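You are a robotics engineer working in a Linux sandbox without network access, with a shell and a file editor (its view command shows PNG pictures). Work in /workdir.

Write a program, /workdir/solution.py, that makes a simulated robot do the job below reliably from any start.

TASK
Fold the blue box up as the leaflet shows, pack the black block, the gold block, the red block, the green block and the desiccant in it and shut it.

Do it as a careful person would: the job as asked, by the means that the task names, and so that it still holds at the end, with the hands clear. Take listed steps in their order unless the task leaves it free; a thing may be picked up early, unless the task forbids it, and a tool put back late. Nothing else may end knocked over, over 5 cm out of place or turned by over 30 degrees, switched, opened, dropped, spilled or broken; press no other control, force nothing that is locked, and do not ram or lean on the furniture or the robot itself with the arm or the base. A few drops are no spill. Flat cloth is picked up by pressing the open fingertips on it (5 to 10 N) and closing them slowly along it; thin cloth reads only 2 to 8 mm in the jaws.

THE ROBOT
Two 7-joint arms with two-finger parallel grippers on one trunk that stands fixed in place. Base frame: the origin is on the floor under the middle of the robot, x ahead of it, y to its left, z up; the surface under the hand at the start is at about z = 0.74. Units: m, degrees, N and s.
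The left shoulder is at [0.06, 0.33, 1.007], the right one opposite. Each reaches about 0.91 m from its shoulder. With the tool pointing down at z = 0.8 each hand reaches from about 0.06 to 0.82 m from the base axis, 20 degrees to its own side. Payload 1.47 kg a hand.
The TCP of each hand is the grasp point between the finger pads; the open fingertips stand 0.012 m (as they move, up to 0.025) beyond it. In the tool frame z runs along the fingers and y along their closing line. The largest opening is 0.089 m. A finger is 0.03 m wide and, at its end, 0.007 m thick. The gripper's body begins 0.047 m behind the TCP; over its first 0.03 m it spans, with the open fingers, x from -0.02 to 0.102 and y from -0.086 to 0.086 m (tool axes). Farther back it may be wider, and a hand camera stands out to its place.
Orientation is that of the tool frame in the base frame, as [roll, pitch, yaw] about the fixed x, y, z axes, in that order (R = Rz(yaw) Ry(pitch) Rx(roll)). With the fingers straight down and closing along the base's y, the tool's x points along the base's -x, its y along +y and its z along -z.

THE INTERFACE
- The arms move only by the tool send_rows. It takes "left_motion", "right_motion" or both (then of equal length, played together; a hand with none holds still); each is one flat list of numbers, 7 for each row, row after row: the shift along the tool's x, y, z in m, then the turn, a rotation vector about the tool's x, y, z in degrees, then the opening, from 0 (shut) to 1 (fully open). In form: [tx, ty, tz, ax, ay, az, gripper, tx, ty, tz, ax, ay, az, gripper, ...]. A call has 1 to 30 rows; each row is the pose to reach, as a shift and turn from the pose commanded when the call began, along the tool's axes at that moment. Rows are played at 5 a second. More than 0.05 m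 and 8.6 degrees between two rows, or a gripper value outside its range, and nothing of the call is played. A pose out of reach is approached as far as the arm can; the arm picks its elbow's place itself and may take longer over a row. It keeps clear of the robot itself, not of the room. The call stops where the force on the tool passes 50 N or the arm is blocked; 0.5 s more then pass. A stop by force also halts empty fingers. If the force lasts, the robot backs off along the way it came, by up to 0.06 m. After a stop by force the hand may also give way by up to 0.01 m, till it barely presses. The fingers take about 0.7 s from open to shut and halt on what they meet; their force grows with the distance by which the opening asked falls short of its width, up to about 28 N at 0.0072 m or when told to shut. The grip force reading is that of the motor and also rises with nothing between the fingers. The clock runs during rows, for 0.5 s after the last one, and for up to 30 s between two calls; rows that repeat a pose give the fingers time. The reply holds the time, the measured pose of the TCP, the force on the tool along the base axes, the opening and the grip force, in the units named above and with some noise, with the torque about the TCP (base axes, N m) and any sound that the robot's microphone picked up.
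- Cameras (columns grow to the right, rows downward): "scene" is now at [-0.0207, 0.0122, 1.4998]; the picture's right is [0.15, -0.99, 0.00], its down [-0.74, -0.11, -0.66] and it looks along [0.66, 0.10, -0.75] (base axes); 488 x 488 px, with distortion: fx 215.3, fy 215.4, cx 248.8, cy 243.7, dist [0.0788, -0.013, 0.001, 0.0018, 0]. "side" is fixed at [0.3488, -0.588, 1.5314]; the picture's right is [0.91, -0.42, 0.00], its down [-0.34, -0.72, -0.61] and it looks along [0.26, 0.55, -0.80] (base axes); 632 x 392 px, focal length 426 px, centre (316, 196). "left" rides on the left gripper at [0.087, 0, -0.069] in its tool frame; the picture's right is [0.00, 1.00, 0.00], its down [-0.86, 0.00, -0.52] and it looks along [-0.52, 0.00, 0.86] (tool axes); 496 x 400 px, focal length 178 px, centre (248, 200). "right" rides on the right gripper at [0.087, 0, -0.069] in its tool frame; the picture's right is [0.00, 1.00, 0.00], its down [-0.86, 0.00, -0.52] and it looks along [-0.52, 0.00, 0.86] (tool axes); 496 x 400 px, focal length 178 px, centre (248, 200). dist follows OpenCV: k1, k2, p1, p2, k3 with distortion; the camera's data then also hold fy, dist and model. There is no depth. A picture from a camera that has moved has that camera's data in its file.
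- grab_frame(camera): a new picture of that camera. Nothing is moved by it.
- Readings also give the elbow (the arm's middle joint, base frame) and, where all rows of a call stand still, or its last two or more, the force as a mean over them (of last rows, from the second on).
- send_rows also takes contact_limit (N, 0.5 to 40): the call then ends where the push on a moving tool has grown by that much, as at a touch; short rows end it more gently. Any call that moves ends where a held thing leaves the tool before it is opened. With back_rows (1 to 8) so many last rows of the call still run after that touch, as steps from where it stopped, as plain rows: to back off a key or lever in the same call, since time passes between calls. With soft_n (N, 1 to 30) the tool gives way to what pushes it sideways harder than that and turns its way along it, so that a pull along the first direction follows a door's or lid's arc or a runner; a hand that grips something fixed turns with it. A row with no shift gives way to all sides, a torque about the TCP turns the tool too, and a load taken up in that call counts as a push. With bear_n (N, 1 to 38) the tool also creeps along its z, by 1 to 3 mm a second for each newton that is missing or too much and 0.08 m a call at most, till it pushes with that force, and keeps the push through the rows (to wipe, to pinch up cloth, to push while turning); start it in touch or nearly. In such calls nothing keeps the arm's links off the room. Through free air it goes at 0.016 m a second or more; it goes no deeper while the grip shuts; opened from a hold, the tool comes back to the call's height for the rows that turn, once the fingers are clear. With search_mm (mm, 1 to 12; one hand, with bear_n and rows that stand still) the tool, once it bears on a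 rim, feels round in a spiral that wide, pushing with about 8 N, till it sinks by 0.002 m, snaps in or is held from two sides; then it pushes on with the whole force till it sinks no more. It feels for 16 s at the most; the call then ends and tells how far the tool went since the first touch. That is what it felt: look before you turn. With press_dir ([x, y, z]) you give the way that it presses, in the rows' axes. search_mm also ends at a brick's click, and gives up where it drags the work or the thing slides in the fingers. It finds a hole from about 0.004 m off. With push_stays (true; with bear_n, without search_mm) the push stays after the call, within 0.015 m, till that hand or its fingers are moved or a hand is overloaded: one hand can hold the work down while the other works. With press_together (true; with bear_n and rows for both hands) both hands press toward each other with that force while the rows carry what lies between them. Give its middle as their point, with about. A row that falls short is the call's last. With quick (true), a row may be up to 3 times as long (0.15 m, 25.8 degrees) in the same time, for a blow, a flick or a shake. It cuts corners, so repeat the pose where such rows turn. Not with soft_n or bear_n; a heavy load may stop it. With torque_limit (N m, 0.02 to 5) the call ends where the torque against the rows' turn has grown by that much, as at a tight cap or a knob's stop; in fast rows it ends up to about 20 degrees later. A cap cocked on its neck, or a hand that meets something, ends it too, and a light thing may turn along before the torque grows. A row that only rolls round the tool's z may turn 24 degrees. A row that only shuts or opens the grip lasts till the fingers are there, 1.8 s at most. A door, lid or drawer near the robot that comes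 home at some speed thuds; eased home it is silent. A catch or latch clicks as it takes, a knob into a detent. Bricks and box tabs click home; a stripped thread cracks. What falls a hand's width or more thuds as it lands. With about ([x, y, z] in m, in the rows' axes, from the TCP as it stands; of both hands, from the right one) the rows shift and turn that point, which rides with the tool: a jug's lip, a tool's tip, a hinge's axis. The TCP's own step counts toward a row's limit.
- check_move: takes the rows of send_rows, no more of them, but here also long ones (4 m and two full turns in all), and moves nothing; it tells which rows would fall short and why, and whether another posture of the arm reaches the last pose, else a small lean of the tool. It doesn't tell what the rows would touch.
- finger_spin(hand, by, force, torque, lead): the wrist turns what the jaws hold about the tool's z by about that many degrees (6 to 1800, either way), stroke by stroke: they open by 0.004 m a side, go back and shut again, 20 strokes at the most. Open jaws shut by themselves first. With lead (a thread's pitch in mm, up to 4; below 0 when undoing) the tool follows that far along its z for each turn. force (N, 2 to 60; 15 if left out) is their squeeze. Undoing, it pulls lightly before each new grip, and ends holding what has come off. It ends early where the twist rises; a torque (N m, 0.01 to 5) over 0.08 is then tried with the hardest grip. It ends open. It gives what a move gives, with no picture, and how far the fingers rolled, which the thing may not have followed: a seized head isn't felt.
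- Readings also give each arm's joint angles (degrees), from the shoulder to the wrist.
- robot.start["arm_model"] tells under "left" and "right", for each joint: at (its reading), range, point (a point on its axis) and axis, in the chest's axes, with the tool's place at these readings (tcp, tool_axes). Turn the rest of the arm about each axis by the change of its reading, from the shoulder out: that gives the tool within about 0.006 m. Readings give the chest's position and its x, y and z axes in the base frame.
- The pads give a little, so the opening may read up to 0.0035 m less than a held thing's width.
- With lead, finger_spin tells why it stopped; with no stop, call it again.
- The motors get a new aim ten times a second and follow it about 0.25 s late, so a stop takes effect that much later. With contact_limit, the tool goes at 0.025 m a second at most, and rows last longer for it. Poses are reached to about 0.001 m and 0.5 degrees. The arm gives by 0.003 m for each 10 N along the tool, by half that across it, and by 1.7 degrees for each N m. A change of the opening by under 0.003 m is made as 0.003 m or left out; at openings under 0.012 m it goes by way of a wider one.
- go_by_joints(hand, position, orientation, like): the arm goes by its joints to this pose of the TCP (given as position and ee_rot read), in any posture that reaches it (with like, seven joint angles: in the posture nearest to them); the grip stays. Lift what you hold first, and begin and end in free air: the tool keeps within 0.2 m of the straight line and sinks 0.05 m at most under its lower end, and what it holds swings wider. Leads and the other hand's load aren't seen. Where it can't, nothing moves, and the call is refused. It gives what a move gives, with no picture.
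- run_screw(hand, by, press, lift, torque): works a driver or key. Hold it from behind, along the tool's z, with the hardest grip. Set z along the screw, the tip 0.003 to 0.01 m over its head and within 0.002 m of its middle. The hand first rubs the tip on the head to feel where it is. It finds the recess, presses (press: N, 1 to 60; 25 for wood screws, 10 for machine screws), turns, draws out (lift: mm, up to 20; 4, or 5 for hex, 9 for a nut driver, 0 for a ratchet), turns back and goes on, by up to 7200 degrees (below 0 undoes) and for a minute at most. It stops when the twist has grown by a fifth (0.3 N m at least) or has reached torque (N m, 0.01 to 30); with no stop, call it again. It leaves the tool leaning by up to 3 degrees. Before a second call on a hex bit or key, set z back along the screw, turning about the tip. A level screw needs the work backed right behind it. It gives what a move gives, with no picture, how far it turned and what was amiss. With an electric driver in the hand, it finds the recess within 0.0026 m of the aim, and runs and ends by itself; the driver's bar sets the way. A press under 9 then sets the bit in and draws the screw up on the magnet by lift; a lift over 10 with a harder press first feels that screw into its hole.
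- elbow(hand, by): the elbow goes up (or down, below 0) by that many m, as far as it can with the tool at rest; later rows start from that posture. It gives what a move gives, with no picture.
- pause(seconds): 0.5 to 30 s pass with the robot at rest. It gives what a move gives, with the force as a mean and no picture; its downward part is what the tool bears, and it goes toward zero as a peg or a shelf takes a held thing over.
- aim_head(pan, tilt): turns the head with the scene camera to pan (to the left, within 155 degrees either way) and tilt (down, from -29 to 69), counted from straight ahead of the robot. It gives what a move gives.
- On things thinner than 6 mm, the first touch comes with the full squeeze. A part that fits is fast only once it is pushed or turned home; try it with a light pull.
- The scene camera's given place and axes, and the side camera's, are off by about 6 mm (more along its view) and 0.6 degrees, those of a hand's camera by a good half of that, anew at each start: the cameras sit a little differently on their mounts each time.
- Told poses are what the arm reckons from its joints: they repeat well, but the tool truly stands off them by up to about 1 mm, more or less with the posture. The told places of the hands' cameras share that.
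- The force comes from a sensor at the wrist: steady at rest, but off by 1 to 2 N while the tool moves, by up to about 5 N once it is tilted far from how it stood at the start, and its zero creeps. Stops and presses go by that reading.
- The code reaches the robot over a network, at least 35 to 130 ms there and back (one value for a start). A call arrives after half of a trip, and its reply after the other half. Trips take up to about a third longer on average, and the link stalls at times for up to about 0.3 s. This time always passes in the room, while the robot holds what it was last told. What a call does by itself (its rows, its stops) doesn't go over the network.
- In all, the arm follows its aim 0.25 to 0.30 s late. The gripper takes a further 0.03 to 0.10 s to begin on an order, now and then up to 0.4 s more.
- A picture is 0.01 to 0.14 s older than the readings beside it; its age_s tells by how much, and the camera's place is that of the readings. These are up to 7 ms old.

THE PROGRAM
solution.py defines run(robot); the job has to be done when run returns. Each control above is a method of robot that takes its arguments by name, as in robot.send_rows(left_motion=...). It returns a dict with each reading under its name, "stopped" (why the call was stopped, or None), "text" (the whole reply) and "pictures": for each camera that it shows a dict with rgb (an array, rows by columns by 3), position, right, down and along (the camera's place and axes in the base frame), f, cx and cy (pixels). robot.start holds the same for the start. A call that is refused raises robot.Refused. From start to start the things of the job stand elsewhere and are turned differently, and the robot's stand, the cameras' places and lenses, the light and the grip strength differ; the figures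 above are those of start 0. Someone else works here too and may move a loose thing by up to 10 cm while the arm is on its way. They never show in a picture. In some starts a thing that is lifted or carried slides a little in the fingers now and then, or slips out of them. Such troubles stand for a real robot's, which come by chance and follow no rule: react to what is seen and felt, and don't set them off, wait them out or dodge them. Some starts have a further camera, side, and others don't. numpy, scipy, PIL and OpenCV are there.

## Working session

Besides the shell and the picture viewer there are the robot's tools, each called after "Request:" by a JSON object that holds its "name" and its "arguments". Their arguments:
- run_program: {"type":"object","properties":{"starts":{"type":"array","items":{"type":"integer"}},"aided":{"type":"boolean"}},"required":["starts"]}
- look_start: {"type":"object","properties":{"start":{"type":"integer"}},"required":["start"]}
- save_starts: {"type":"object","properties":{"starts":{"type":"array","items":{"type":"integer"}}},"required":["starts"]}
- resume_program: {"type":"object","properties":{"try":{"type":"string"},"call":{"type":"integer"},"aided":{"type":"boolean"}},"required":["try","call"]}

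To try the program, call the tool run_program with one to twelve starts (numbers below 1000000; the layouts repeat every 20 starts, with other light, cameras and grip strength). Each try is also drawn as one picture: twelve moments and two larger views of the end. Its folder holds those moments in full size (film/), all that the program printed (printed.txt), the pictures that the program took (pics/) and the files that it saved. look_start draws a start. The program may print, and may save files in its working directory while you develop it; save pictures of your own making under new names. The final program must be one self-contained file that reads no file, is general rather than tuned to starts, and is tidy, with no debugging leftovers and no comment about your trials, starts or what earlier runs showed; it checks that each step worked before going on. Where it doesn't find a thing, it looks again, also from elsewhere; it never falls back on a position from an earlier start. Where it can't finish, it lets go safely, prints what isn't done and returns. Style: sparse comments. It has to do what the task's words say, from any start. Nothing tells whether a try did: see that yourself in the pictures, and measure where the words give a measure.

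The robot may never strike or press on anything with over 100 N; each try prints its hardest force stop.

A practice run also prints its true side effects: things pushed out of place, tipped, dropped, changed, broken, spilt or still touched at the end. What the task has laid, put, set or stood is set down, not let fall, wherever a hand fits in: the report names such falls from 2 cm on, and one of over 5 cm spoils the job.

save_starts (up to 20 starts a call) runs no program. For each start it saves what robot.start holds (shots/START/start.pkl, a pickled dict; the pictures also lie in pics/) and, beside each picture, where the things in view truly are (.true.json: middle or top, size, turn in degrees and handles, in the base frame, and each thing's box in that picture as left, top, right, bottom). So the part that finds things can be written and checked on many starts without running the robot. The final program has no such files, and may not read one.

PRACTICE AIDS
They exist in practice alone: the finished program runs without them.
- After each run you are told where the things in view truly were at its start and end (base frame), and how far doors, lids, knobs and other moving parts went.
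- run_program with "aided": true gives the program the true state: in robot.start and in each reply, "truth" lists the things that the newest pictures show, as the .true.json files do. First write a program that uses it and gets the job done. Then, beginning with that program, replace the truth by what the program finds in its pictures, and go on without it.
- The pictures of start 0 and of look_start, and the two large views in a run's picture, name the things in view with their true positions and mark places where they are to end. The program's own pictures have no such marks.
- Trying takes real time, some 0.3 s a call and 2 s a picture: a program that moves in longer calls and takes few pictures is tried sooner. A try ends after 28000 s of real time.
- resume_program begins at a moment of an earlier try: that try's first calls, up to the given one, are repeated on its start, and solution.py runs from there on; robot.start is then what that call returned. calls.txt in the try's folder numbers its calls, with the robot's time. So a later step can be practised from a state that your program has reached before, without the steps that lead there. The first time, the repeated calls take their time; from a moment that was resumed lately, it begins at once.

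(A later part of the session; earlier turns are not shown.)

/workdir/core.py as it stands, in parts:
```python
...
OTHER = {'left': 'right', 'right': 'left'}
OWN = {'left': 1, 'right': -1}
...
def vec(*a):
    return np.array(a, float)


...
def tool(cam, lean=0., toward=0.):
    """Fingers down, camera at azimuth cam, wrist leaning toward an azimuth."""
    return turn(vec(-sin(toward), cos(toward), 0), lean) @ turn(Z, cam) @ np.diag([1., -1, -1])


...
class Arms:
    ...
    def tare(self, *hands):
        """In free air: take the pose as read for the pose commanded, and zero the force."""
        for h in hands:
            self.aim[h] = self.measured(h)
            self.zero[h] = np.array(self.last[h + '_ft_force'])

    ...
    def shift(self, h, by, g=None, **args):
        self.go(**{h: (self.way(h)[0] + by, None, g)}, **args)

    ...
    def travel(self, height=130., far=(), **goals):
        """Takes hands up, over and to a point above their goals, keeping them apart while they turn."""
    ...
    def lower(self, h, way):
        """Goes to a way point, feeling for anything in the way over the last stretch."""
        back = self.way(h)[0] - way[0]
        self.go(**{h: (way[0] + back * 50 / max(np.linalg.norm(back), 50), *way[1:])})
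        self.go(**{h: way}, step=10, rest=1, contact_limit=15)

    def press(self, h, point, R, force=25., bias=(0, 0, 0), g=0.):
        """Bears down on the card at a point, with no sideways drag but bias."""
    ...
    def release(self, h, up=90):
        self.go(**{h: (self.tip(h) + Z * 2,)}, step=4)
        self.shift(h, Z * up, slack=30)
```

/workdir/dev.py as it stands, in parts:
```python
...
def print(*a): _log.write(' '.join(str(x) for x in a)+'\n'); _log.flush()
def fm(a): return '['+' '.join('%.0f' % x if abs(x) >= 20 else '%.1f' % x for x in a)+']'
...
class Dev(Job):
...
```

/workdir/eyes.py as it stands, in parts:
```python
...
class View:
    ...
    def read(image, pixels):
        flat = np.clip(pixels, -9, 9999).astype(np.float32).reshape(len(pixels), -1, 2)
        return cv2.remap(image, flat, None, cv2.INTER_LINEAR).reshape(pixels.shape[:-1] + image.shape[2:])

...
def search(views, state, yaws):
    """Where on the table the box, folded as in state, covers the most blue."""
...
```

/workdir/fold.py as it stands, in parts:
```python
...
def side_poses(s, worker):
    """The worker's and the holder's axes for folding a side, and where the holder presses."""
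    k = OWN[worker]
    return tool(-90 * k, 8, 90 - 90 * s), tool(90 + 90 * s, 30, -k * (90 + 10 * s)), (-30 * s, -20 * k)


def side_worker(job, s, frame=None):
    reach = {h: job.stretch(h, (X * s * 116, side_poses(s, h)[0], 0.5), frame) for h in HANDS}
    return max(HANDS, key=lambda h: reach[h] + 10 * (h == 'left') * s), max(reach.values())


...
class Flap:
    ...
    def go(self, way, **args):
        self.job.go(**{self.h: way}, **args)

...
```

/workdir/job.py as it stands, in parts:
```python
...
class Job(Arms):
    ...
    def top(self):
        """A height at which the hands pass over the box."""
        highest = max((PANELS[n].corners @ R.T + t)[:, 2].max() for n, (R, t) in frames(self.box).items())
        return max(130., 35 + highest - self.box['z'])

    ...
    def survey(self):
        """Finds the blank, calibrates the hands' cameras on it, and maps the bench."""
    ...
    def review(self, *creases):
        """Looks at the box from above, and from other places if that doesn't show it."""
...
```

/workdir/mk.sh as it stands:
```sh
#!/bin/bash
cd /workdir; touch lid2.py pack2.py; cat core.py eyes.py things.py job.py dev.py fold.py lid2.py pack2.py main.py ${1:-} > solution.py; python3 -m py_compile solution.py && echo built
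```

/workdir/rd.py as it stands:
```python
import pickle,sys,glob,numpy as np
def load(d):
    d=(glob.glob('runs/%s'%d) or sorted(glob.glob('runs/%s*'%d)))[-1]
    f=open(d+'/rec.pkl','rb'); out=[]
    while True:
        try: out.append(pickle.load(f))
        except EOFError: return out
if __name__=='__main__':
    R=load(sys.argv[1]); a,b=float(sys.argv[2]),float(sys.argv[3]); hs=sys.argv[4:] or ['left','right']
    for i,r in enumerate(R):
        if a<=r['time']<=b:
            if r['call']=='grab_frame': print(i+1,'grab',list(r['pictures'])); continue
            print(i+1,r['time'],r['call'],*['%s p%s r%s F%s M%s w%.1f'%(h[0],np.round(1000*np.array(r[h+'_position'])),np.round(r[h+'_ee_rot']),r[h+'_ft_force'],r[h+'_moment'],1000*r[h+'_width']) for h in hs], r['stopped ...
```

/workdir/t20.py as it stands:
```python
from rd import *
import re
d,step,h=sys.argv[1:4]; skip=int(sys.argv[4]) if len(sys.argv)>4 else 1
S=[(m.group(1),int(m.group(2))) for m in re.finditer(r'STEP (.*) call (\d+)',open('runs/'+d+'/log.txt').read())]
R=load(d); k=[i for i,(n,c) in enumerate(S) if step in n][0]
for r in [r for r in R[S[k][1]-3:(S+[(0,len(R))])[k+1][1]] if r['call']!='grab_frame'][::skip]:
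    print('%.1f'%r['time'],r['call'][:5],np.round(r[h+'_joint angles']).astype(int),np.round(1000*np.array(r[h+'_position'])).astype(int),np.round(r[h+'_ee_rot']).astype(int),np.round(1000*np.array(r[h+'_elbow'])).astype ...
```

```bash
cd /workdir && python3 t20.py 066_start12861 "near side" right | cut -c1-140; python3 - <<'P'
from rd import *
R=load('066_start12861')
print(R[26]['text']); print(R[27]['text'])
P
python3 t20.py 066_start1 "near side" right | cut -c1-140 | head -16
```

```text
24.6 send_ [ 23   0  20 126   0  54  43] [386 -20 914] [-180    0    0] [  97 -294 1300] [0.2, -0.4, 0.0]
29.3 send_ [ 23   0  20 126   0  54  43] [386 -20 914] [-180    0    0] [  97 -294 1300] [-0.1, -0.1, 0.0]
31.3 send_ [ 23   0  20 126   0  54  43] [386 -20 914] [-180    0    0] [  97 -294 1300] [0.1, -0.4, -0.1]
32.6 go_by [ 23   0  20 126   0  54  43] [386 -20 914] [-180    0    0] [  97 -294 1300] [0.3, -0.3, -0.3]
36.5 send_ [ 29  15  20 120  35  32  21] [404 124 890] [-151    5   -1] [ 160 -254 1277] [-0.1, 0.1, -0.1]
38.0 send_ [ 28  23  22 120  40  23  14] [404 125 826] [-150    5    0] [ 192 -238 1257] [0.0, -0.1, 0.0]
40.9 send_ [ 27  30  24 120  43  17   8] [404 124 776] [-150    5   -1] [ 220 -225 1235] [-0.2, -0.1, 0.2]
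42.1 send_ [ 27  32  24 120  43  16   7] [404 124 767] [-150    5   -1] [ 225 -223 1230] [0.2, 0.2, 1.7]
43.2 send_ [ 27  32  25 120  44  15   7] [404 125 766] [-150    5   -1] [ 225 -223 1230] [1.3, -2.8, 8.3]
44.3 send_ [ 25  32  27 121  45  13   5] [401 122 765] [-150    4    0] [ 226 -226 1231] [3.6, 3.6, 11.3]
45.4 send_ [ 26  32  26 121  45  13   5] [401 125 766] [-150    4   -1] [ 226 -224 1231] [-0.2, 0.0, 2.3]
47.1 send_ [ 22  21  26 126  44  20   7] [405  94 817] [-150    4   -1] [ 190 -252 1263] [-0.5, 0.3, -0.4]
48.1 send_ [ 23  11  24 125  39  30  15] [406  94 890] [-150    4   -1] [ 148 -270 1285] [0.0, 0.1, -0.6]
50.7 send_ [ 15  -5  29 127   3  57  44] [368 -23 933] [-180    0   -2] [  74 -300 1303] [0.3, -0.2, -0.3]
time: 44.3
left_position: [0.2534, 0.1608, 0.8929]
left_ee_rot: [-172.0, 0.0, -92.0]
left_ft_force: [0.0, 0.4, 0.2]
left_moment: [-0.06, 0.0, 0.0]
left_width: 0.0445
left_gripper_force: 0.0
left_joint angles: [30.1, -47.8, 16.6, 168.5, 9.0, 52.2, -55.1]
left_elbow: [-0.1059, 0.4091, 1.241]
right_position: [0.4012, 0.1222, 0.7654]
right_ee_rot: [-149.5, 3.8, -0.5]
right_ft_force: [3.6, 3.6, 11.3]
right_moment: [0.2, -0.19, 0.05]
right_width: 0.0
right_gripper_force: 20.0
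right_joint angles: [25.2, 31.9, 26.7, 121.1, 45.1, 13.2, 4.7]
right_elbow: [0.226, -0.226, 1.2311]
right joints allow a turn about the tool's z of: [180.0, -260.0]
chest position: [0.0, -0.0001, 1.007]
chest axes: [[1.0, 0.0, 0.0], [0.0, 1.0, 0.0], [0.0, 0.0, 1.0]]
head pan, tilt: [18.2, 49.5]
time: 45.4
left_position: [0.2533, 0.1609, 0.8929]
left_ee_rot: [-172.0, 0.0, -92.0]
left_ft_force: [0.1, 0.2, 0.4]
left_moment: [-0.03, 0.02, 0.0]
left_width: 0.0445
left_gripper_force: 0.1
left_joint angles: [30.1, -47.8, 16.6, 168.5, 9.0, 52.2, -55.1]
left_elbow: [-0.1059, 0.4091, 1.241]
right_position: [0.4013, 0.1249, 0.7662]
right_ee_rot: [-149.6, 3.6, -0.7]
right_ft_force: [-0.2, 0.0, 2.3]
right_moment: [0.04, -0.05, -0.02]
right_width: 0.0
right_gripper_force: 0.2
right_joint angles: [25.7, 32.0, 26.4, 120.8, 44.8, 13.0, 5.4]
right_elbow: [0.2258, -0.2239, 1.231]
right joints allow a turn about the tool's z of: [180.0, -260.0]
chest position: [-0.0001, -0.0001, 1.007]
chest axes: [[1.0, 0.0, 0.0001], [0.0, 1.0, 0.0], [-0.0001, 0.0, 1.0]]
head pan, tilt: [18.2, 49.5]
stops so far: 1, the hardest at 50 N
stopped in row 2 (right hand): the force on the tool passed its limit at 50 N (the readings are from after the stop); the commanded pose is now the measured one
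29.4 send_ [ 20  -1  23 127   1  53  43] [386 -24 914] [-180    0    0] [  94 -296 1301] [-0.2, -0.1, 0.1]
33.6 send_ [ 20  -1  23 127   1  53  43] [386 -24 914] [-180    0    0] [  94 -296 1301] [-0.4, -0.2, 0.4]
35.5 send_ [ 20  -1  23 127   1  53  43] [386 -24 914] [-180    0    0] [  94 -296 1301] [-0.2, 0.1, 0.3]
37.0 go_by [ 20  -1  23 127   1  53  43] [386 -24 914] [-180    0    0] [  94 -296 1301] [-0.1, -0.1, 0.2]
40.9 send_ [ 27  15  22 120  34  32  22] [403 124 891] [-151    5   -1] [ 161 -257 1277] [-0.3, -0.3, 0.1]
42.5 send_ [ 26  23  24 121  39  23  15] [404 123 826] [-150    5   -1] [ 194 -241 1257] [-0.3, 0.0, 0.0]
45.4 send_ [ 25  31  26 120  41  16  10] [404 124 776] [-150    5   -1] [ 222 -228 1235] [-0.2, 0.0, -0.1]
46.9 send_ [ 25  32  27 120  42  14   8] [404 123 767] [-150    4   -1] [ 228 -227 1230] [0.1, 0.9, 2.0]
47.9 send_ [ 25  32  27 121  42  14   8] [404 124 766] [-150    4   -1] [ 228 -226 1230] [0.3, -4.0, 9.4]
49.0 send_ [ 23  32  29 122  44  12   5] [400 121 765] [-149    4   -1] [ 230 -231 1230] [3.5, 3.9, 13.1]
50.1 send_ [ 24  32  28 122  43  12   6] [401 122 765] [-150    4   -1] [ 229 -228 1230] [-3.6, -10.4, 26.4]
51.1 send_ [ 22  33  30 122  45  10   4] [401 121 765] [-149    3   -1] [ 232 -232 1229] [5.6, 3.8, 21.0]
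52.2 send_ [ 23  33  30 122  44  11   5] [401 121 765] [-149    3   -1] [ 231 -231 1229] [-3.3, -7.7, 34.2]
53.3 send_ [ 22  33  31 122  45  10   4] [401 121 765] [-149    3   -1] [ 233 -233 1229] [5.8, 5.0, 23.9]
54.7 send_ [ 22  33  31 122  45  10   4] [401 121 765] [-149    3   -1] [ 233 -233 1229] [5.9, 5.2, 23.8]
55.6 send_ [ 22  33  31 122  45  10   4] [401 121 765] [-149    3   -1] [ 233 -233 1229] [5.9, 5.2, 23.9]
```

```bash
cd /workdir && cat > t21.py <<'P'
from rd import *
import re
rows=[]
for d in sorted(glob.glob('runs/06[056]_*')):
    L=open(d+'/log.txt').read()
    S=[(m.group(1),int(m.group(2))) for m in re.finditer(r'STEP (.*) call (\d+)',L)]
    R=load(d[5:])
    for (n,c),(_,e) in zip(S,S[1:]):
        if not re.search('side|ears|front|back wall|wing|flap',n): continue
        g=[i for i in range(c,e) if R[i]['call']=='grab_frame']
        g=[i for i in g if R[i-1]['call']!='grab_frame']
        for a,b in zip(g,g[1:]):
            seg=R[a+2:b]
            for h in ('left','right'):
                F=np.array([r[h+'_ft_force'] for r in seg])
                if 4<len(F)<12 and F[-1,2]>10 and abs(F[1]).max()<3:
                    F=F[2:]-F[1]; rows.append((d[5:],n,h,F,seg[-1][h+'_joint angles']))
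pickle.dump(rows,open('v/press.pkl','wb'))
import collections
by=collections.defaultdict(list)
for d,n,h,F,q in rows: by[n].append((len(F),np.linalg.norm(F,axis=1).max(),sum(F[i,:2]@F[i+1,:2]<-15 for i in range(len(F)-1))))
for n,v in by.items():
    v=np.array(v); print(n,len(v),'iters',np.bincount(v[:,0].astype(int)),'max %.0f'%v[:,1].max(),'flips',np.bincount(v[:,2].astype(int)))
rows.sort(key=lambda r:-np.linalg.norm(r[3],axis=1).max())
for d,n,h,F,q in rows[:10]+rows[60::45]: print(d,n[8:],h,' '.join('(%.0f %.0f %.0f)'%tuple(f) for f in F))
P
python3 t21.py
```

```text
folding the near side 27 iters [ 0  0  0  0  0  0 11 16] max 38 flips [ 0  0  2  9 15  1]
folding the far side 24 iters [0 0 0 0 3 5 8 8] max 36 flips [18  1  2  1  2]
folding the front ears 25 iters [0 0 0 3 8 9 2 3] max 20 flips [22  0  0  0  2  1]
rolling the front wall 39 iters [ 0  0  0  1  6 14  9  9] max 34 flips [37  1  1]
raising the back wall 19 iters [0 0 0 1 9 3 5 1] max 29 flips [17  1  0  1]
bending the near wing 19 iters [0 0 0 2 6 5 3 3] max 31 flips [16  0  0  3]
bending the flap 20 iters [ 0  0  0  0 12  3  4  1] max 30 flips [18  0  0  2]
folding the back ears 20 iters [0 0 0 9 7 1 3] max 17 flips [19  1]
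bending the far wing 18 iters [0 0 0 1 8 5 4] max 28 flips [15  0  1  2]
065_start1 the near side right (-1 -0 2) (3 -0 6) (1 -4 13) (5 5 17) (-6 -13 34) (7 6 21) (-4 -11 36)
066_start7 the near side right (-2 -0 5) (4 -0 9) (-5 -6 22) (7 3 19) (-6 -8 36) (8 2 22) (-6 -5 36)
065_start36 the near side right (0 -1 2) (4 0 7) (-4 -7 19) (6 4 18) (-5 -9 34) (7 5 22) (-5 -8 36)
065_start3 the near side right (0 0 2) (2 -3 9) (4 2 14) (-6 -10 30) (7 3 20) (-5 -8 36) (7 2 24)
066_start5 the near side right (-1 1 3) (2 -2 7) (3 2 11) (-2 -6 19) (7 4 19) (-8 -12 34) (8 5 22)
060_start3010 the far side right (-5 -2 10) (-1 4 16) (-8 -7 33) (1 5 20) (-8 -7 35) (2 7 21)
066_start16 the near side right (-1 -1 3) (3 0 6) (-2 -6 18) (6 4 18) (-6 -10 34) (7 5 23) (-3 -7 35)
066_start17 the near side right (1 -0 2) (0 -2 7) (5 2 10) (-3 -4 19) (8 2 19) (-9 -9 34) (9 4 22)
065_start16 the far side right (-0 -0 2) (-4 -2 10) (-1 4 14) (-6 -9 27) (-0 5 23) (-6 -9 34) (-1 8 23)
060_start3010 the near side right (4 -1 5) (-1 -3 15) (7 3 17) (-5 -8 32) (9 5 20) (-6 -8 34)
060_start49 the near side right (2 -2 4) (4 1 8) (-4 -6 16) (6 3 16) (-6 -9 27) (8 4 22)
060_start1004 the near wing left (-1 2 6) (2 1 10) (-4 6 20) (4 -2 17) (-4 6 25) (4 -2 18)
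060_start49 the flap left (-1 3 7) (1 -1 14) (-4 6 22) (2 1 20)
065_start1 the back ears left (-0 -0 2) (-1 1 9) (-0 -1 14)
```

```bash
cd /workdir && cat > tp.py <<'P'


def press2(self, h, point, R, force, bias, gain, extra):
    g = 0.
    point = np.asarray(point, float) + Z * (15 * abs(R[2, 0]) + 5 * abs(R[2, 1]))
    self.lower(h, (point + Z * 8, R, g))
    self.tare(h)
    self.go(**{h: (point - Z * 2, R, g)}, step=5, rest=1)
    out = []
    for goal in (0.6 * force,) + (force,) * 6:
        f = self.force(h) + np.asarray(bias) * goal / force
        out.append('(%.0f %.0f %.0f)' % tuple(f))
        more = goal - f[2]
        drag = f * (1 + extra * max(more, 0) / max(f[2], 8.))
        if goal == force and abs(more) < 2.5 and np.hypot(*f[:2]) < 2.5:
            break
        self.shift(h, vec(*np.clip(gain * drag[:2], -8, 8), -np.clip(more / 2.2, -5, 5)), rest=1)
    print(h[0], gain, extra, *out)


def run(robot):
    job = Dev(robot); job.survey()
    cases = []
    for s in (-1, 1):
        w = side_worker(job, s)[0]; R, holding, spot = side_poses(s, w)
        cases.append((OTHER[w], spot, holding, 30, X * s * 3))
    cases += [('right', (-10, -30), tool(0, 25, -90), 28, Y * 3), ('left', (-10, 0), tool(0, 25, 90), 25, -Y * 2)]
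    for h, spot, R, force, bias in cases:
        print('case', h, spot, force, fm([job.box['x'], job.box['y']]))
        job.travel(job.top(), **{h: (vec(*spot, 0), R, 0.), OTHER[h]: (vec(0, OWN[OTHER[h]] * 280, 170), tool(0), 0)})
        for gain, extra in ((0.25, 1), (0.35, 1), (0.5, 1), (0.4, 0)):
            press2(job, h, (*spot, 3), R, force, bias, gain, extra)
            job.release(h, 30)
        job.review()
P
./mk.sh tp.py
```

```text
built
```

Request:
{"name": "run_program", "arguments": {"starts": [1,2,10,14]}}

```text
start 1: the program ran to its end; ended at 274 s after 204 calls; force stops 0; side effects: none; picture: runs/067_start1/film.png
truly, at the start (base frame, m): blue box middle [0.372, 0.158, 0.741], turned 178.0 degrees; black block middle [0.627, 0.39, 0.758], turned -79.0 degrees; blue box inside top [0.372, 0.156, 0.743], turned 178.0 degrees; gold block middle [0.587, 0.058, 0.758], turned -169.0 degrees; red block middle [0.538, 0.341, 0.758], turned -128.0 degrees; green block middle [0.584, -0.019, 0.758], turned -177.0 degrees; desiccant middle [0.578, -0.096, 0.754], turned -42.0 degrees; blue box inner wall middle [0.378, 0.324, 0.741], turned to 0.0 degrees (shut 90.0, open 0.0); blue box left lid wing middle [0.46, -0.066, 0.741], turned to 0.0 degrees (shut 90.0, open 0.0); folded orange shirt middle [0.425, 0.638, 0.769], turned -89.0 degrees; blue box wall top middle [0.377, 0.297, 0.741], turned to -0.0 degrees (shut 90.0, open 0.0); blue box left front ear middle [0.482, 0.266, 0.741], turned to -0.0 degrees (shut 90.0, open 0.0); blue box lid middle [0.365, -0.06, 0.741], turned to 0.0 degrees (shut 90.0, open 0.0); blue box front wall middle [0.376, 0.269, 0.741], turned to -0.0 degrees (shut 90.0, open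 0.0); folded orange shirt middle [0.432, 0.641, 0.749], turned -91.0 degrees; blue box left back ear middle [0.474, 0.043, 0.741], turned to 0.0 degrees (shut 90.0, open 0.0)
truly, at the end (base frame, m): blue box middle [0.377, 0.163, 0.741], turned 178.0 degrees; black block middle [0.627, 0.39, 0.758], turned -79.0 degrees; blue box inside top [0.377, 0.162, 0.743], turned 178.0 degrees; gold block middle [0.587, 0.058, 0.758], turned -169.0 degrees; red block middle [0.538, 0.341, 0.758], turned -128.0 degrees; green block middle [0.584, -0.019, 0.758], turned -177.0 degrees; desiccant middle [0.578, -0.096, 0.754], turned -42.0 degrees; blue box front wall middle [0.381, 0.275, 0.742], turned to 0.0 degrees (shut 90.0, open 0.0); blue box wall top middle [0.382, 0.303, 0.742], turned to -0.0 degrees (shut 90.0, open 0.0); blue box lid middle [0.37, -0.054, 0.742], turned to -0.0 degrees (shut 90.0, open 0.0); blue box inner wall middle [0.383, 0.33, 0.742], turned to -0.0 degrees (shut 90.0, open 0.0); blue box back wall middle [0.373, 0.052, 0.742], turned to 0.0 degrees (shut 90.0, open 0.0); blue box right lid wing middle [0.274, -0.054, 0.742], turned to 0.0 degrees (shut 90.0, open 0.0); blue box left lid wing middle [0.465, -0.06, 0.742], turned to 0.0 degrees (shut 90.0, open 0.0); blue box left front ear middle [0.487, 0.272, 0.742], turned to 0.0 degrees (shut 90.0, open 0.0); blue box right front ear middle [0.275, 0.28, 0.742], turned to 0.0 degrees (shut 90.0, open 0.0)
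truly, parts that move: blue box inner wall turns from 90 (shut) to 0 (open) degrees: 0 at the start, 0 to 0 on the way, -0 at the end; blue box left lid wing turns from 90 (shut) to 0 (open) degrees: 0 at the start, 0 to 0 on the way, 0 at the end; blue box wall top turns from 90 (shut) to 0 (open) degrees: -0 at the start, -0 to -0 on the way, -0 at the end; blue box left front ear turns from 90 (shut) to 0 (open) degrees: -0 at the start, -0 to -0 on the way, 0 at the end; blue box lid turns from 90 (shut) to 0 (open) degrees: 0 at the start, -0.1 to 0 on the way, -0 at the end; blue box front wall turns from 90 (shut) to 0 (open) degrees: -0 at the start, -0 to -0 on the way, 0 at the end; blue box left back ear turns from 90 (shut) to 0 (open) degrees: 0 at the start, 0 to 0.1 on the way, 0.1 at the end; blue box lid flap turns from 90 (shut) to 0 (open) degrees: 0 at the start, 0 to 0 on the way, 0 at the end

start 2: the program ran to its end; ended at 277 s after 211 calls; force stops 0; side effects: none; picture: runs/067_start2/film.png
truly, at the start (base frame, m): blue box middle [0.479, -0.141, 0.741], turned 179.0 degrees; black block middle [0.626, 0.098, 0.758], turned 106.0 degrees; blue box inside top [0.479, -0.143, 0.743], turned 179.0 degrees; gold block middle [0.653, 0.012, 0.758], turned 106.0 degrees; red block middle [0.689, -0.064, 0.758], turned -86.0 degrees; green block middle [0.659, -0.206, 0.758], turned -115.0 degrees; desiccant middle [0.738, -0.33, 0.754], turned 6.0 degrees; blue box lid middle [0.475, -0.359, 0.741], turned to 0.0 degrees (shut 90.0, open 0.0); blue box inner wall middle [0.482, 0.025, 0.741], turned to 0.0 degrees (shut 90.0, open 0.0); blue box lid flap middle [0.473, -0.46, 0.741], turned to 0.0 degrees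 (shut 90.0, open 0.0); blue box left lid wing middle [0.571, -0.364, 0.741], turned to 0.0 degrees (shut 90.0, open 0.0); blue box wall top middle [0.482, -0.002, 0.741], turned to -0.0 degrees (shut 90.0, open 0.0); blue box right lid wing middle [0.379, -0.36, 0.741], turned to 0.0 degrees (shut 90.0, open 0.0); blue box back wall middle [0.477, -0.253, 0.741], turned to -0.0 degrees (shut 90.0, open 0.0); blue box front wall middle [0.481, -0.03, 0.741], turned to -0.0 degrees (shut 90.0, open 0.0); blue box right front ear middle [0.375, -0.027, 0.741], turned to -0.0 degrees (shut 90.0, open 0.0)
truly, at the end (base frame, m): blue box middle [0.483, -0.148, 0.741], turned 179.0 degrees; black block middle [0.626, 0.098, 0.758], turned 106.0 degrees; blue box inside top [0.483, -0.149, 0.743], turned 179.0 degrees; gold block middle [0.653, 0.012, 0.758], turned 106.0 degrees; red block middle [0.689, -0.064, 0.758], turned -86.0 degrees; green block middle [0.659, -0.206, 0.758], turned -115.0 degrees; desiccant middle [0.738, -0.33, 0.754], turned 6.0 degrees; blue box front wall middle [0.485, -0.036, 0.742], turned to 0.0 degrees (shut 90.0, open 0.0); blue box wall top middle [0.485, -0.009, 0.742], turned to -0.0 degrees (shut 90.0, open 0.0); blue box lid middle [0.479, -0.365, 0.742], turned to -0.0 degrees (shut 90.0, open 0.0); blue box inner wall middle [0.486, 0.019, 0.742], turned to -0.0 degrees (shut 90.0, open 0.0); blue box back wall middle [0.481, -0.259, 0.742], turned to 0.0 degrees (shut 90.0, open 0.0); blue box right lid wing middle [0.383, -0.366, 0.742], turned to 0.1 degrees (shut 90.0, open 0.0); blue box right front ear middle [0.379, -0.033, 0.742], turned to 0.0 degrees (shut 90.0, open 0.0); blue box left lid wing middle [0.575, -0.37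, 0.742], turned to 0.0 degrees (shut 90.0, open 0.0); blue box left front ear middle [0.591, -0.037, 0.742], turned to 0.0 degrees (shut 90.0, open 0.0)
truly, parts that move: blue box lid turns from 90 (shut) to 0 (open) degrees: 0 at the start, -0.1 to 0 on the way, -0 at the end; blue box inner wall turns from 90 (shut) to 0 (open) degrees: 0 at the start, 0 to 0 on the way, -0 at the end; blue box lid flap turns from 90 (shut) to 0 (open) degrees: 0 at the start, 0 to 0 on the way, 0 at the end; blue box left lid wing turns from 90 (shut) to 0 (open) degrees: 0 at the start, 0 to 0 on the way, 0 at the end; blue box wall top turns from 90 (shut) to 0 (open) degrees: -0 at the start, -0 to -0 on the way, -0 at the end; blue box right lid wing turns from 90 (shut) to 0 (open) degrees: 0 at the start, 0 to 0.1 on the way, 0.1 at the end; blue box back wall turns from 90 (shut) to 0 (open) degrees: -0 at the start, -0 to 0.1 on the way, 0 at the end; blue box front wall turns from 90 (shut) to 0 (open) degrees: -0 at the start, -0 to -0 on the way, 0 at the end

start 10: the program ran to its end; ended at 253 s after 200 calls; force stops 0; side effects: none; picture: runs/067_start10/film.png
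truly, at the start (base frame, m): blue box middle [0.46, 0.015, 0.741], turned 169.0 degrees; black block middle [0.695, 0.24, 0.758], turned -84.0 degrees; blue box inside top [0.46, 0.013, 0.743], turned 169.0 degrees; gold block middle [0.617, 0.202, 0.758], turned 144.0 degrees; red block middle [0.639, -0.275, 0.758], turned 136.0 degrees; green block middle [0.642, -0.09, 0.758], turned -64.0 degrees; desiccant middle [0.627, 0.078, 0.754], turned 75.0 degrees; blue box lid middle [0.419, -0.199, 0.741], turned to 0.0 degrees (shut 90.0, open 0.0); blue box back wall middle [0.439, -0.094, 0.741], turned to -0.0 degrees (shut 90.0, open 0.0); blue box left lid wing middle [0.513, -0.22, 0.741], turned to 0.0 degrees (shut 90.0, open 0.0); blue box right lid wing middle [0.324, -0.184, 0.741], turned to 0.0 degrees (shut 90.0, open 0.0); blue box right front ear middle [0.377, 0.145, 0.741], turned to -0.0 degrees (shut 90.0, open 0.0); blue box inner wall middle [0.492, 0.178, 0.741], turned to 0.0 degrees (shut 90.0, open 0.0); blue box wall top middle [0.487, 0.151, 0.741], turned to -0.0 degrees (shut 90.0, open 0.0); blue box lid flap middle [0.4, -0.298, 0.741], turned to 0.0 degrees (shut 90.0, open 0.0); blue box front wall middle [0.481, 0.124, 0.741], turned to -0.0 degrees (shut 90.0, open 0.0)
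truly, at the end (base frame, m): blue box middle [0.462, 0.014, 0.741], turned 169.0 degrees; black block middle [0.695, 0.24, 0.758], turned -84.0 degrees; blue box inside top [0.462, 0.012, 0.743], turned 169.0 degrees; gold block middle [0.617, 0.202, 0.758], turned 144.0 degrees; red block middle [0.639, -0.275, 0.758], turned 136.0 degrees; green block middle [0.642, -0.09, 0.758], turned -64.0 degrees; desiccant middle [0.627, 0.078, 0.754], turned 75.0 degrees; blue box front wall middle [0.483, 0.123, 0.742], turned to 0.0 degrees (shut 90.0, open 0.0); blue box wall top middle [0.488, 0.151, 0.742], turned to -0.0 degrees (shut 90.0, open 0.0); blue box lid middle [0.421, -0.199, 0.742], turned to -0.0 degrees (shut 90.0, open 0.0); blue box inner wall middle [0.494, 0.178, 0.742], turned to -0.0 degrees (shut 90.0, open 0.0); blue box back wall middle [0.441, -0.095, 0.742], turned to 0.0 degrees (shut 90.0, open 0.0); blue box right lid wing middle [0.326, -0.184, 0.742], turned to 0.0 degrees (shut 90.0, open 0.0); blue box left lid wing middle [0.515, -0.221, 0.742], turned to 0.0 degrees (shut 90.0, open 0.0); blue box left front ear middle [0.587, 0.104, 0.742], turned to 0.0 degrees (shut 90.0, open 0.0); blue box right front ear middle [0.379, 0.144, 0.742], turned to 0.0 degrees (shut 90.0, open 0.0)
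truly, parts that move: blue box lid turns from 90 (shut) to 0 (open) degrees: 0 at the start, -0.1 to 0 on the way, -0 at the end; blue box back wall turns from 90 (shut) to 0 (open) degrees: -0 at the start, -0 to 0.1 on the way, 0 at the end; blue box left lid wing turns from 90 (shut) to 0 (open) degrees: 0 at the start, 0 to 0 on the way, 0 at the end; blue box right lid wing turns from 90 (shut) to 0 (open) degrees: 0 at the start, 0 to 0 on the way, 0 at the end; blue box right front ear turns from 90 (shut) to 0 (open) degrees: -0 at the start, -0 to -0 on the way, 0 at the end; blue box inner wall turns from 90 (shut) to 0 (open) degrees: 0 at the start, 0 to 0 on the way, -0 at the end; blue box wall top turns from 90 (shut) to 0 (open) degrees: -0 at the start, -0 to -0 on the way, -0 at the end; blue box lid flap turns from 90 (shut) to 0 (open) degrees: 0 at the start, 0 to 0 on the way, 0 at the end

start 14: the program ran to its end; ended at 256 s after 202 calls; force stops 0; side effects: none; picture: runs/067_start14/film.png
truly, at the start (base frame, m): blue box middle [0.507, 0.053, 0.741], turned 166.0 degrees; black block middle [0.773, 0.323, 0.758], turned -58.0 degrees; blue box inside top [0.507, 0.052, 0.743], turned 166.0 degrees; gold block middle [0.696, 0.101, 0.758], turned -85.0 degrees; red block middle [0.708, 0.022, 0.758], turned 89.0 degrees; green block middle [0.708, -0.211, 0.758], turned -100.0 degrees; desiccant middle [0.668, -0.081, 0.754], turned 163.0 degrees; blue box lid middle [0.453, -0.157, 0.741], turned to 0.0 degrees (shut 90.0, open 0.0); blue box right lid wing middle [0.359, -0.137, 0.741], turned to 0.0 degrees (shut 90.0, open 0.0); blue box lid flap middle [0.428, -0.256, 0.741], turned to 0.0 degrees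 (shut 90.0, open 0.0); blue box back wall middle [0.48, -0.055, 0.741], turned to -0.0 degrees (shut 90.0, open 0.0); blue box left lid wing middle [0.546, -0.184, 0.741], turned to 0.0 degrees (shut 90.0, open 0.0); blue box right front ear middle [0.432, 0.188, 0.741], turned to -0.0 degrees (shut 90.0, open 0.0); blue box right back ear middle [0.377, -0.028, 0.741], turned to 0.0 degrees (shut 90.0, open 0.0); blue box right side middle [0.404, 0.079, 0.741], turned to 0.0 degrees (shut 90.0, open 0.0); blue box front wall middle [0.534, 0.161, 0.741], turned to -0.0 degrees (shut 90.0, open 0.0)
truly, at the end (base frame, m): blue box middle [0.516, 0.059, 0.741], turned 165.0 degrees; black block middle [0.773, 0.323, 0.758], turned -58.0 degrees; blue box inside top [0.516, 0.057, 0.743], turned 165.0 degrees; gold block middle [0.696, 0.101, 0.758], turned -85.0 degrees; red block middle [0.708, 0.022, 0.758], turned 89.0 degrees; green block middle [0.708, -0.211, 0.758], turned -100.0 degrees; desiccant middle [0.668, -0.081, 0.754], turned 163.0 degrees; blue box front wall middle [0.545, 0.167, 0.742], turned to 0.0 degrees (shut 90.0, open 0.0); blue box wall top middle [0.552, 0.194, 0.742], turned to -0.0 degrees (shut 90.0, open 0.0); blue box lid middle [0.462, -0.151, 0.742], turned to -0.0 degrees (shut 90.0, open 0.0); blue box inner wall middle [0.559, 0.22, 0.742], turned to -0.0 degrees (shut 90.0, open 0.0); blue box back wall middle [0.488, -0.049, 0.742], turned to 0.0 degrees (shut 90.0, open 0.0); blue box right lid wing middle [0.368, -0.13, 0.742], turned to 0.0 degrees (shut 90.0, open 0.0); blue box left lid wing middle [0.554, -0.179, 0.742], turned to 0.0 degrees (shut 90.0, open 0.0); blue box right front ear middle [0.442, 0.195,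 0.742], turned to 0.0 degrees (shut 90.0, open 0.0); blue box left front ear middle [0.647, 0.141, 0.742], turned to -0.0 degrees (shut 90.0, open 0.0)
truly, parts that move: blue box lid turns from 90 (shut) to 0 (open) degrees: 0 at the start, -0.1 to 0 on the way, -0 at the end; blue box right lid wing turns from 90 (shut) to 0 (open) degrees: 0 at the start, 0 to 0 on the way, 0 at the end; blue box lid flap turns from 90 (shut) to 0 (open) degrees: 0 at the start, 0 to 0 on the way, 0 at the end; blue box back wall turns from 90 (shut) to 0 (open) degrees: -0 at the start, -0 to 0.1 on the way, 0 at the end; blue box left lid wing turns from 90 (shut) to 0 (open) degrees: 0 at the start, 0 to 0 on the way, 0 at the end; blue box right front ear turns from 90 (shut) to 0 (open) degrees: -0 at the start, -0 to -0 on the way, 0 at the end; blue box right back ear turns from 90 (shut) to 0 (open) degrees: 0 at the start, 0 to 0.1 on the way, 0.1 at the end; blue box right side turns from 90 (shut) to 0 (open) degrees: 0 at the start, 0 to 0.1 on the way, 0.1 at the end
```

```bash
cd /workdir; ls runs | tail -20; for d in runs/067_start*; do echo == $d; cat $d/log.txt | head -60; done
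```

```text
065_start1
065_start12861
065_start16
065_start17
065_start3
065_start36
065_start5
065_start8
066_start1
066_start12861
066_start16
066_start17
066_start3
066_start36
066_start5
066_start7
067_start1
067_start10
067_start14
067_start2
== runs/067_start1
   !! 3.3 ['left hand out of reach, approached as far as the arm can: row 10 (row 10: joint 7 at its end (1 is at the shoulder); short by 0.007 m and 7.0 degrees)']
  9.4 unwind left [-86 -23 63] [-8.0 9.0 4.9 110 -0.8 62 -93]
 14.0 unwind right [28 -0.7 5.2] [-5.2 7.0 2.0 104 -0.3 69 -93]
 27.8 survey 0.89 [0.2 -3.1 1.9 -0.0 -0.1 0.1] [-1.4 -1.5 1.8 0.0 0.1 0.0]
    black 0.56 [626 387] 
    gold  0.93 [587 58] 
    red b 0.94 [538 341] 
    green 0.98 [585 -20] 
    desic 1.00 [577 -96] 
case right (30, -20) 30 [372 157]
r 0.25 1 (-2 1 2) (-5 -3 10) (-1 -1 14) (-3 -3 22) (-4 -4 28) (-3 -2 28) (-2 -2 29)
r 0.35 1 (-2 -0 2) (-3 -1 8) (0 1 12) (-3 -5 23) (-3 -3 27) (-2 -1 28) (-1 -2 29)
r 0.5 1 (-2 0 2) (-2 -2 8) (0 1 13) (-4 -5 24) (-1 -1 26) (-1 -0 27) (-1 -1 30)
r 0.4 0 (-2 0 2) (-4 -2 9) (-4 -3 15) (-5 -4 23) (-4 -3 27) (-3 -3 28) (-0 1 26)
 96.5  box [371 156 -2.1] 0.90 
case right (-30, -20) 30 [371 156]
r 0.25 1 (1 -0 2) (0 -3 10) (-1 -4 19) (-2 -4 26) (-1 -4 29) (-2 -3 30) (-1 -2 29)
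r 0.35 1 (1 -0 2) (-0 -2 10) (0 -1 16) (-2 -4 25) (-2 -3 29) (-1 -2 29)
r 0.5 1 (2 1 2) (-0 -4 10) (-0 2 15) (-3 -5 27) (-1 -1 26) (-2 -2 30)
r 0.4 0 (3 0 2) (1 -4 11) (-0 -5 19) (-2 -5 27) (-1 -2 28)
159.1  box [374 158 -2.0] 0.79 
case right (-10, -30) 28 [374 158]
r 0.25 1 (-1 1 3) (-2 0 10) (-2 -3 19) (-3 -5 25) (-2 -3 27) (-2 -3 27) (-1 -2 26)
r 0.35 1 (-1 1 3) (-1 -1 10) (-2 -2 17) (-3 -4 26) (-1 -0 25) (-0 -0 27)
r 0.5 1 (-0 2 2) (-1 -1 11) (-1 -2 17) (-1 -3 25) (-1 -1 26)
r 0.4 0 (-0 1 2) (-2 -1 10) (-2 -3 17) (-4 -4 25) (-2 -3 27) (-0 -0 26) (-1 -1 28)
222.9  box [377 163 -2.2] 0.90 
case left (-10, 0) 25 [377 163]
l 0.25 1 (-1 -1 3) (-3 -1 13) (-6 0 26) (-2 -1 23)
l 0.35 1 (-1 -1 2) (-4 -1 14) (-4 1 26) (-0 -0 22) (-2 -0 28) (1 -0 21) (-2 -0 28)
l 0.5 1 (-1 -1 4) (-4 1 15) (-1 0 24)
l 0.4 0 (-2 -1 4) (-4 -0 15) (-5 1 27) (-2 -0 23)
273.7  box [378 163 -2.1] 0.89 
== runs/067_start10
  5.2 unwind left [39 -17.1 -14.8] [-4.6 6.6 1.4 101 -0.4 73 -93]
 10.4 unwind right [82 -26 -50] [-5.9 6.9 2.6 103 -0.2 70 -93]
 23.6 survey 0.85 [-0.5 -1.7 3.4 -0.2 0.4 -0.2] [-2.8 -3.0 3.0 0.1 0.3 -0.5]
    black 0.46 [691 239] 
    gold  0.81 [615 202] 
    red b 0.94 [640 -273] 
    green 0.91 [642 -88] 
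    desic 0.92 [625 79] 
case right (30, -20) 30 [460 15.7]
r 0.25 1 (-2 -1 2) (-3 -1 9) (-3 -1 15) (-4 -2 24) (-4 -3 27) (-3 -1 28) (-2 -1 29)
r 0.35 1 (-3 -0 2) (-3 -2 8) (-0 2 13) (-4 -4 24) (-3 -4 28) (-1 -0 28)
r 0.5 1 (-1 0 1) (-3 -2 7) (0 2 13) (-6 -7 25) (-1 1 24) (-2 -2 29) (1 1 27)
r 0.4 0 (-2 -1 3) (-5 -2 10) (-6 -3 18) (-4 -2 23) (-3 -1 27) (-2 -1 29)
 85.2  box [458 15.2 -10.6] 0.87 
case left (-30, 20) 30 [458 15.2]
l 0.25 1 (3 -0 2) (-0 3 12) (-2 2 22) (-4 2 30) (-2 2 29) (-1 0 30)
l 0.35 1 (1 1 3) (-0 1 13) (-3 2 25) (-1 1 28)
l 0.5 1 (1 0 3) (-1 2 14) (-2 1 24) (-1 0 28)
l 0.4 0 (2 -0 2) (-2 3 14) (-2 3 22) (-2 2 30) (-2 2 30) (0 -1 27) (-0 -1 29)
142.0  box [459 12.6 -10.7] 0.76 
case right (-10, -30) 28 [459 12.6]
r 0.25 1 (-1 1 4) (-2 -0 11) (-4 -3 21) (-3 -4 26) (-2 -2 27) (-2 -2 27) (-1 -0 28)
r 0.35 1 (-0 1 3) (-3 -1 11) (-2 -1 19) (-3 -3 27) (-0 -0 25) (-1 -1 27)
r 0.5 1 (-0 1 3) (-2 -1 12) (-2 -2 19) (-1 -2 26) (-0 1 27)
r 0.4 0 (1 1 3) (-2 -0 12) (-4 -4 21) (-3 -2 26) (-2 -0 25) (-1 -1 28)
201.4  box [461 15.4 -10.7] 0.82 
case left (-10, 0) 25 [461 15.4]
l 0.25 1 (1 -2 2) (-4 0 12) (-5 1 20) (-3 1 24) (-3 1 24) (-1 0 23)
l 0.35 1 (-1 -2 2) (-4 0 12) (-1 0 18) (-3 1 25) (-2 1 24)
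l 0.5 1 (-0 -2 2) (-4 1 12) (0 -0 18) (-4 1 25) (0 -1 24)
l 0.4 0 (-1 -2 3) (-3 -1 10) (-7 2 21) (-1 -1 20) (-3 1 25) (-1 -0 24)
252.3  box [462 15.4 -10.7] 0.84 
== runs/067_start14
  5.2 unwind left [39 -15.2 -14.4] [-4.6 7.1 1.4 105 -0.2 68 -93]
 10.4 unwind right [84 -19.0 -52] [-4.4 8.3 1.2 108 -0.4 64 -93]
 23.7 survey 0.87 [-3.5 -1.8 -4.6 -0.5 -0.3 0.1] [-2.1 2.3 -3.9 -0.2 -0.1 0.3]
    black 0.69 [772 318] 
    gold  0.87 [696 100] 
    red b 0.95 [707 21] 
    green 0.73 [707 -214] 
    desic 1.00 [666 -82] 
case right (30, -20) 30 [507 53]
r 0.25 1 (-2 -1 3) (-3 -0 7) (-3 -2 14) (-3 -3 21) (-4 -4 27) (-3 -3 28) (-1 0 28)
r 0.35 1 (-3 -1 3) (-2 -0 7) (-1 -2 13) (-1 -1 20) (-5 -5 27) (-0 -0 27) (-1 -1 28)
r 0.5 1 (-1 0 2) (-3 -2 8) (2 1 12) (-7 -8 25) (1 3 22) (-4 -4 30) (0 1 27)
r 0.4 0 (-2 1 2) (-5 -2 9) (-7 -6 17) (-4 -3 23) (-3 -1 27) (-2 -1 27) (-1 -1 29)
 87.8  box [506 53 -14.5] 0.83 
case right (-30, -20) 30 [506 53]
r 0.25 1 (2 1 3) (-0 -3 11) (-1 -3 18) (-2 -6 28) (-3 -2 29) (-1 -1 28)
r 0.35 1 (3 0 2) (-0 -2 11) (-2 -3 20) (-1 -4 26) (-1 -2 29) (-1 -0 29)
r 0.5 1 (1 -1 3) (-1 -2 10) (-1 -1 17) (-2 -2 25) (-1 -2 28) (-0 -0 29)
r 0.4 0 (1 -0 2) (0 -3 10) (-1 -4 18) (-3 -6 28) (0 -1 27) (-0 -0 28)
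147.6  box [509 54 -14.5] 0.78 
case right (-10, -30) 28 [509 54]
r 0.25 1 (-1 0 4) (-2 -1 11) (-2 -2 17) (-4 -5 26) (-3 -3 25) (-2 -3 28) (-1 -0 26)
r 0.35 1 (-1 1 4) (-1 1 10) (-4 -4 19) (-3 -4 24) (-1 -1 24) (-1 -1 27)
r 0.5 1 (0 1 4) (-1 -0 10) (-2 -3 18) (-2 -1 23) (-1 -1 27)
r 0.4 0 (-0 2 3) (-2 -0 11) (-3 -2 19) (-4 -3 24) (-2 -2 25) (-1 -1 27)
207.3  box [515 59 -14.8] 0.83 
case left (-10, 0) 25 [515 59]
l 0.25 1 (-2 -1 4) (-5 -0 12) (-3 -0 19) (-4 0 23) (-2 -1 24)
l 0.35 1 (-1 -1 3) (-4 -0 11) (-3 -0 19) (-2 0 23)
l 0.5 1 (-1 -0 5) (-1 -1 11) (-5 2 20) (-1 -0 22) (-1 -0 24)
l 0.4 0 (-1 -1 3) (-4 -0 11) (-7 1 21) (-2 -1 20) (-2 -1 24)
255.7  box [516 58 -14.9] 0.87 
== runs/067_start2
  5.2 unwind left [29 -0.6 4.2] [-4.5 6.9 1.3 104 -0.4 69 -93]
   !! 8.0 ['right hand out of reach, approached as far as the arm can: row 10 (row 10: joint 7 at its end (1 is at the shoulder); short by 0.002 m and 8.0 degrees)']
 14.1 unwind right [-78 -27 61] [-5.0 7.3 1.8 105 -0.3 68 -93]
 27.7 survey 0.89 [-2.5 -2.9 -2.9 -0.2 0.0 -0.2] [-2.3 2.0 3.0 -0.2 0.4 -0.4]
    black 0.78 [624 98] 
    gold  0.99 [653 13.9] 
    red b 1.00 [690 -62] 
    green 0.95 [660 -205] 
    desic 0.92 [738 -328] 
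case left (30, 20) 30 [480 -141]
l 0.25 1 (-3 -0 2) (-3 1 7) (-2 -0 11) (-5 4 20) (-4 4 26) (-3 3 26) (-2 2 28)
l 0.35 1 (-1 0 2) (-4 2 8) (1 -2 11) (-6 6 21) (-4 4 24) (-2 0 26) (-1 -0 27)
l 0.5 1 (-1 -0 2) (-5 2 9) (1 -2 11) (-7 7 22) (1 -2 22) (-5 3 30) (1 -1 27)
l 0.4 0 (-2 -0 2) (-5 2 9) (-5 2 14) (-6 3 20) (-5 4 26) (-1 -1 25) (-3 2 29)
 98.2  box [476 -140 -0.5] 0.90 
case left (-30, 20) 30 [476 -140]
l 0.25 1 (2 0 2) (-1 2 10) (-1 2 16) (-2 3 23) (-2 3 28) (-2 4 29) (-1 2 30)
l 0.35 1 (1 0 3) (-0 1 9) (-1 2 17) (-3 4 25) (-2 3 28) (-1 1 28)
l 0.5 1 (2 -1 1) (0 2 8) (-1 -0 15) (-3 3 24) (-2 2 27) (1 -0 28)
l 0.4 0 (1 -1 2) (0 3 10) (-2 5 18) (-2 4 24) (-2 2 27) (-1 2 29)
161.0  box [480 -144 -0.9] 0.86 
case right (-10, -30) 28 [480 -144]
r 0.25 1 (-2 1 4) (-4 2 13) (-6 -1 24) (-3 -0 25) (-3 1 28) (-3 1 28) (-2 -0 28)
r 0.35 1 (-0 1 3) (-3 0 12) (-4 -1 21) (-3 0 26) (-1 0 26)
r 0.5 1 (-1 2 4) (-2 -0 12) (-4 -1 22) (-0 0 24) (-2 0 29)
r 0.4 0 (-0 2 3) (-4 2 13) (-7 -1 24) (-4 -0 24) (-3 1 28) (-2 -0 28)
220.3  box [480 -144 -0.8] 0.88 
case left (-10, 0) 25 [480 -144]
l 0.25 1 (-1 -1 3) (-3 2 11) (-2 2 17) (-2 4 22) (-2 3 24) (-2 2 25) (-0 -0 23)
l 0.35 1 (1 -1 2) (-1 0 9) (-2 2 16) (-3 3 21) (-0 0 21) (-1 1 25)
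l 0.5 1 (-0 -2 2) (-2 1 10) (0 -0 15) (-3 4 22) (0 -0 23)
l 0.4 0 (1 -2 2) (-2 1 10) (-2 3 16) (-3 4 22) (-1 0 22) (-1 1 25)
276.5  box [484 -148 -0.8] 0.85 
```

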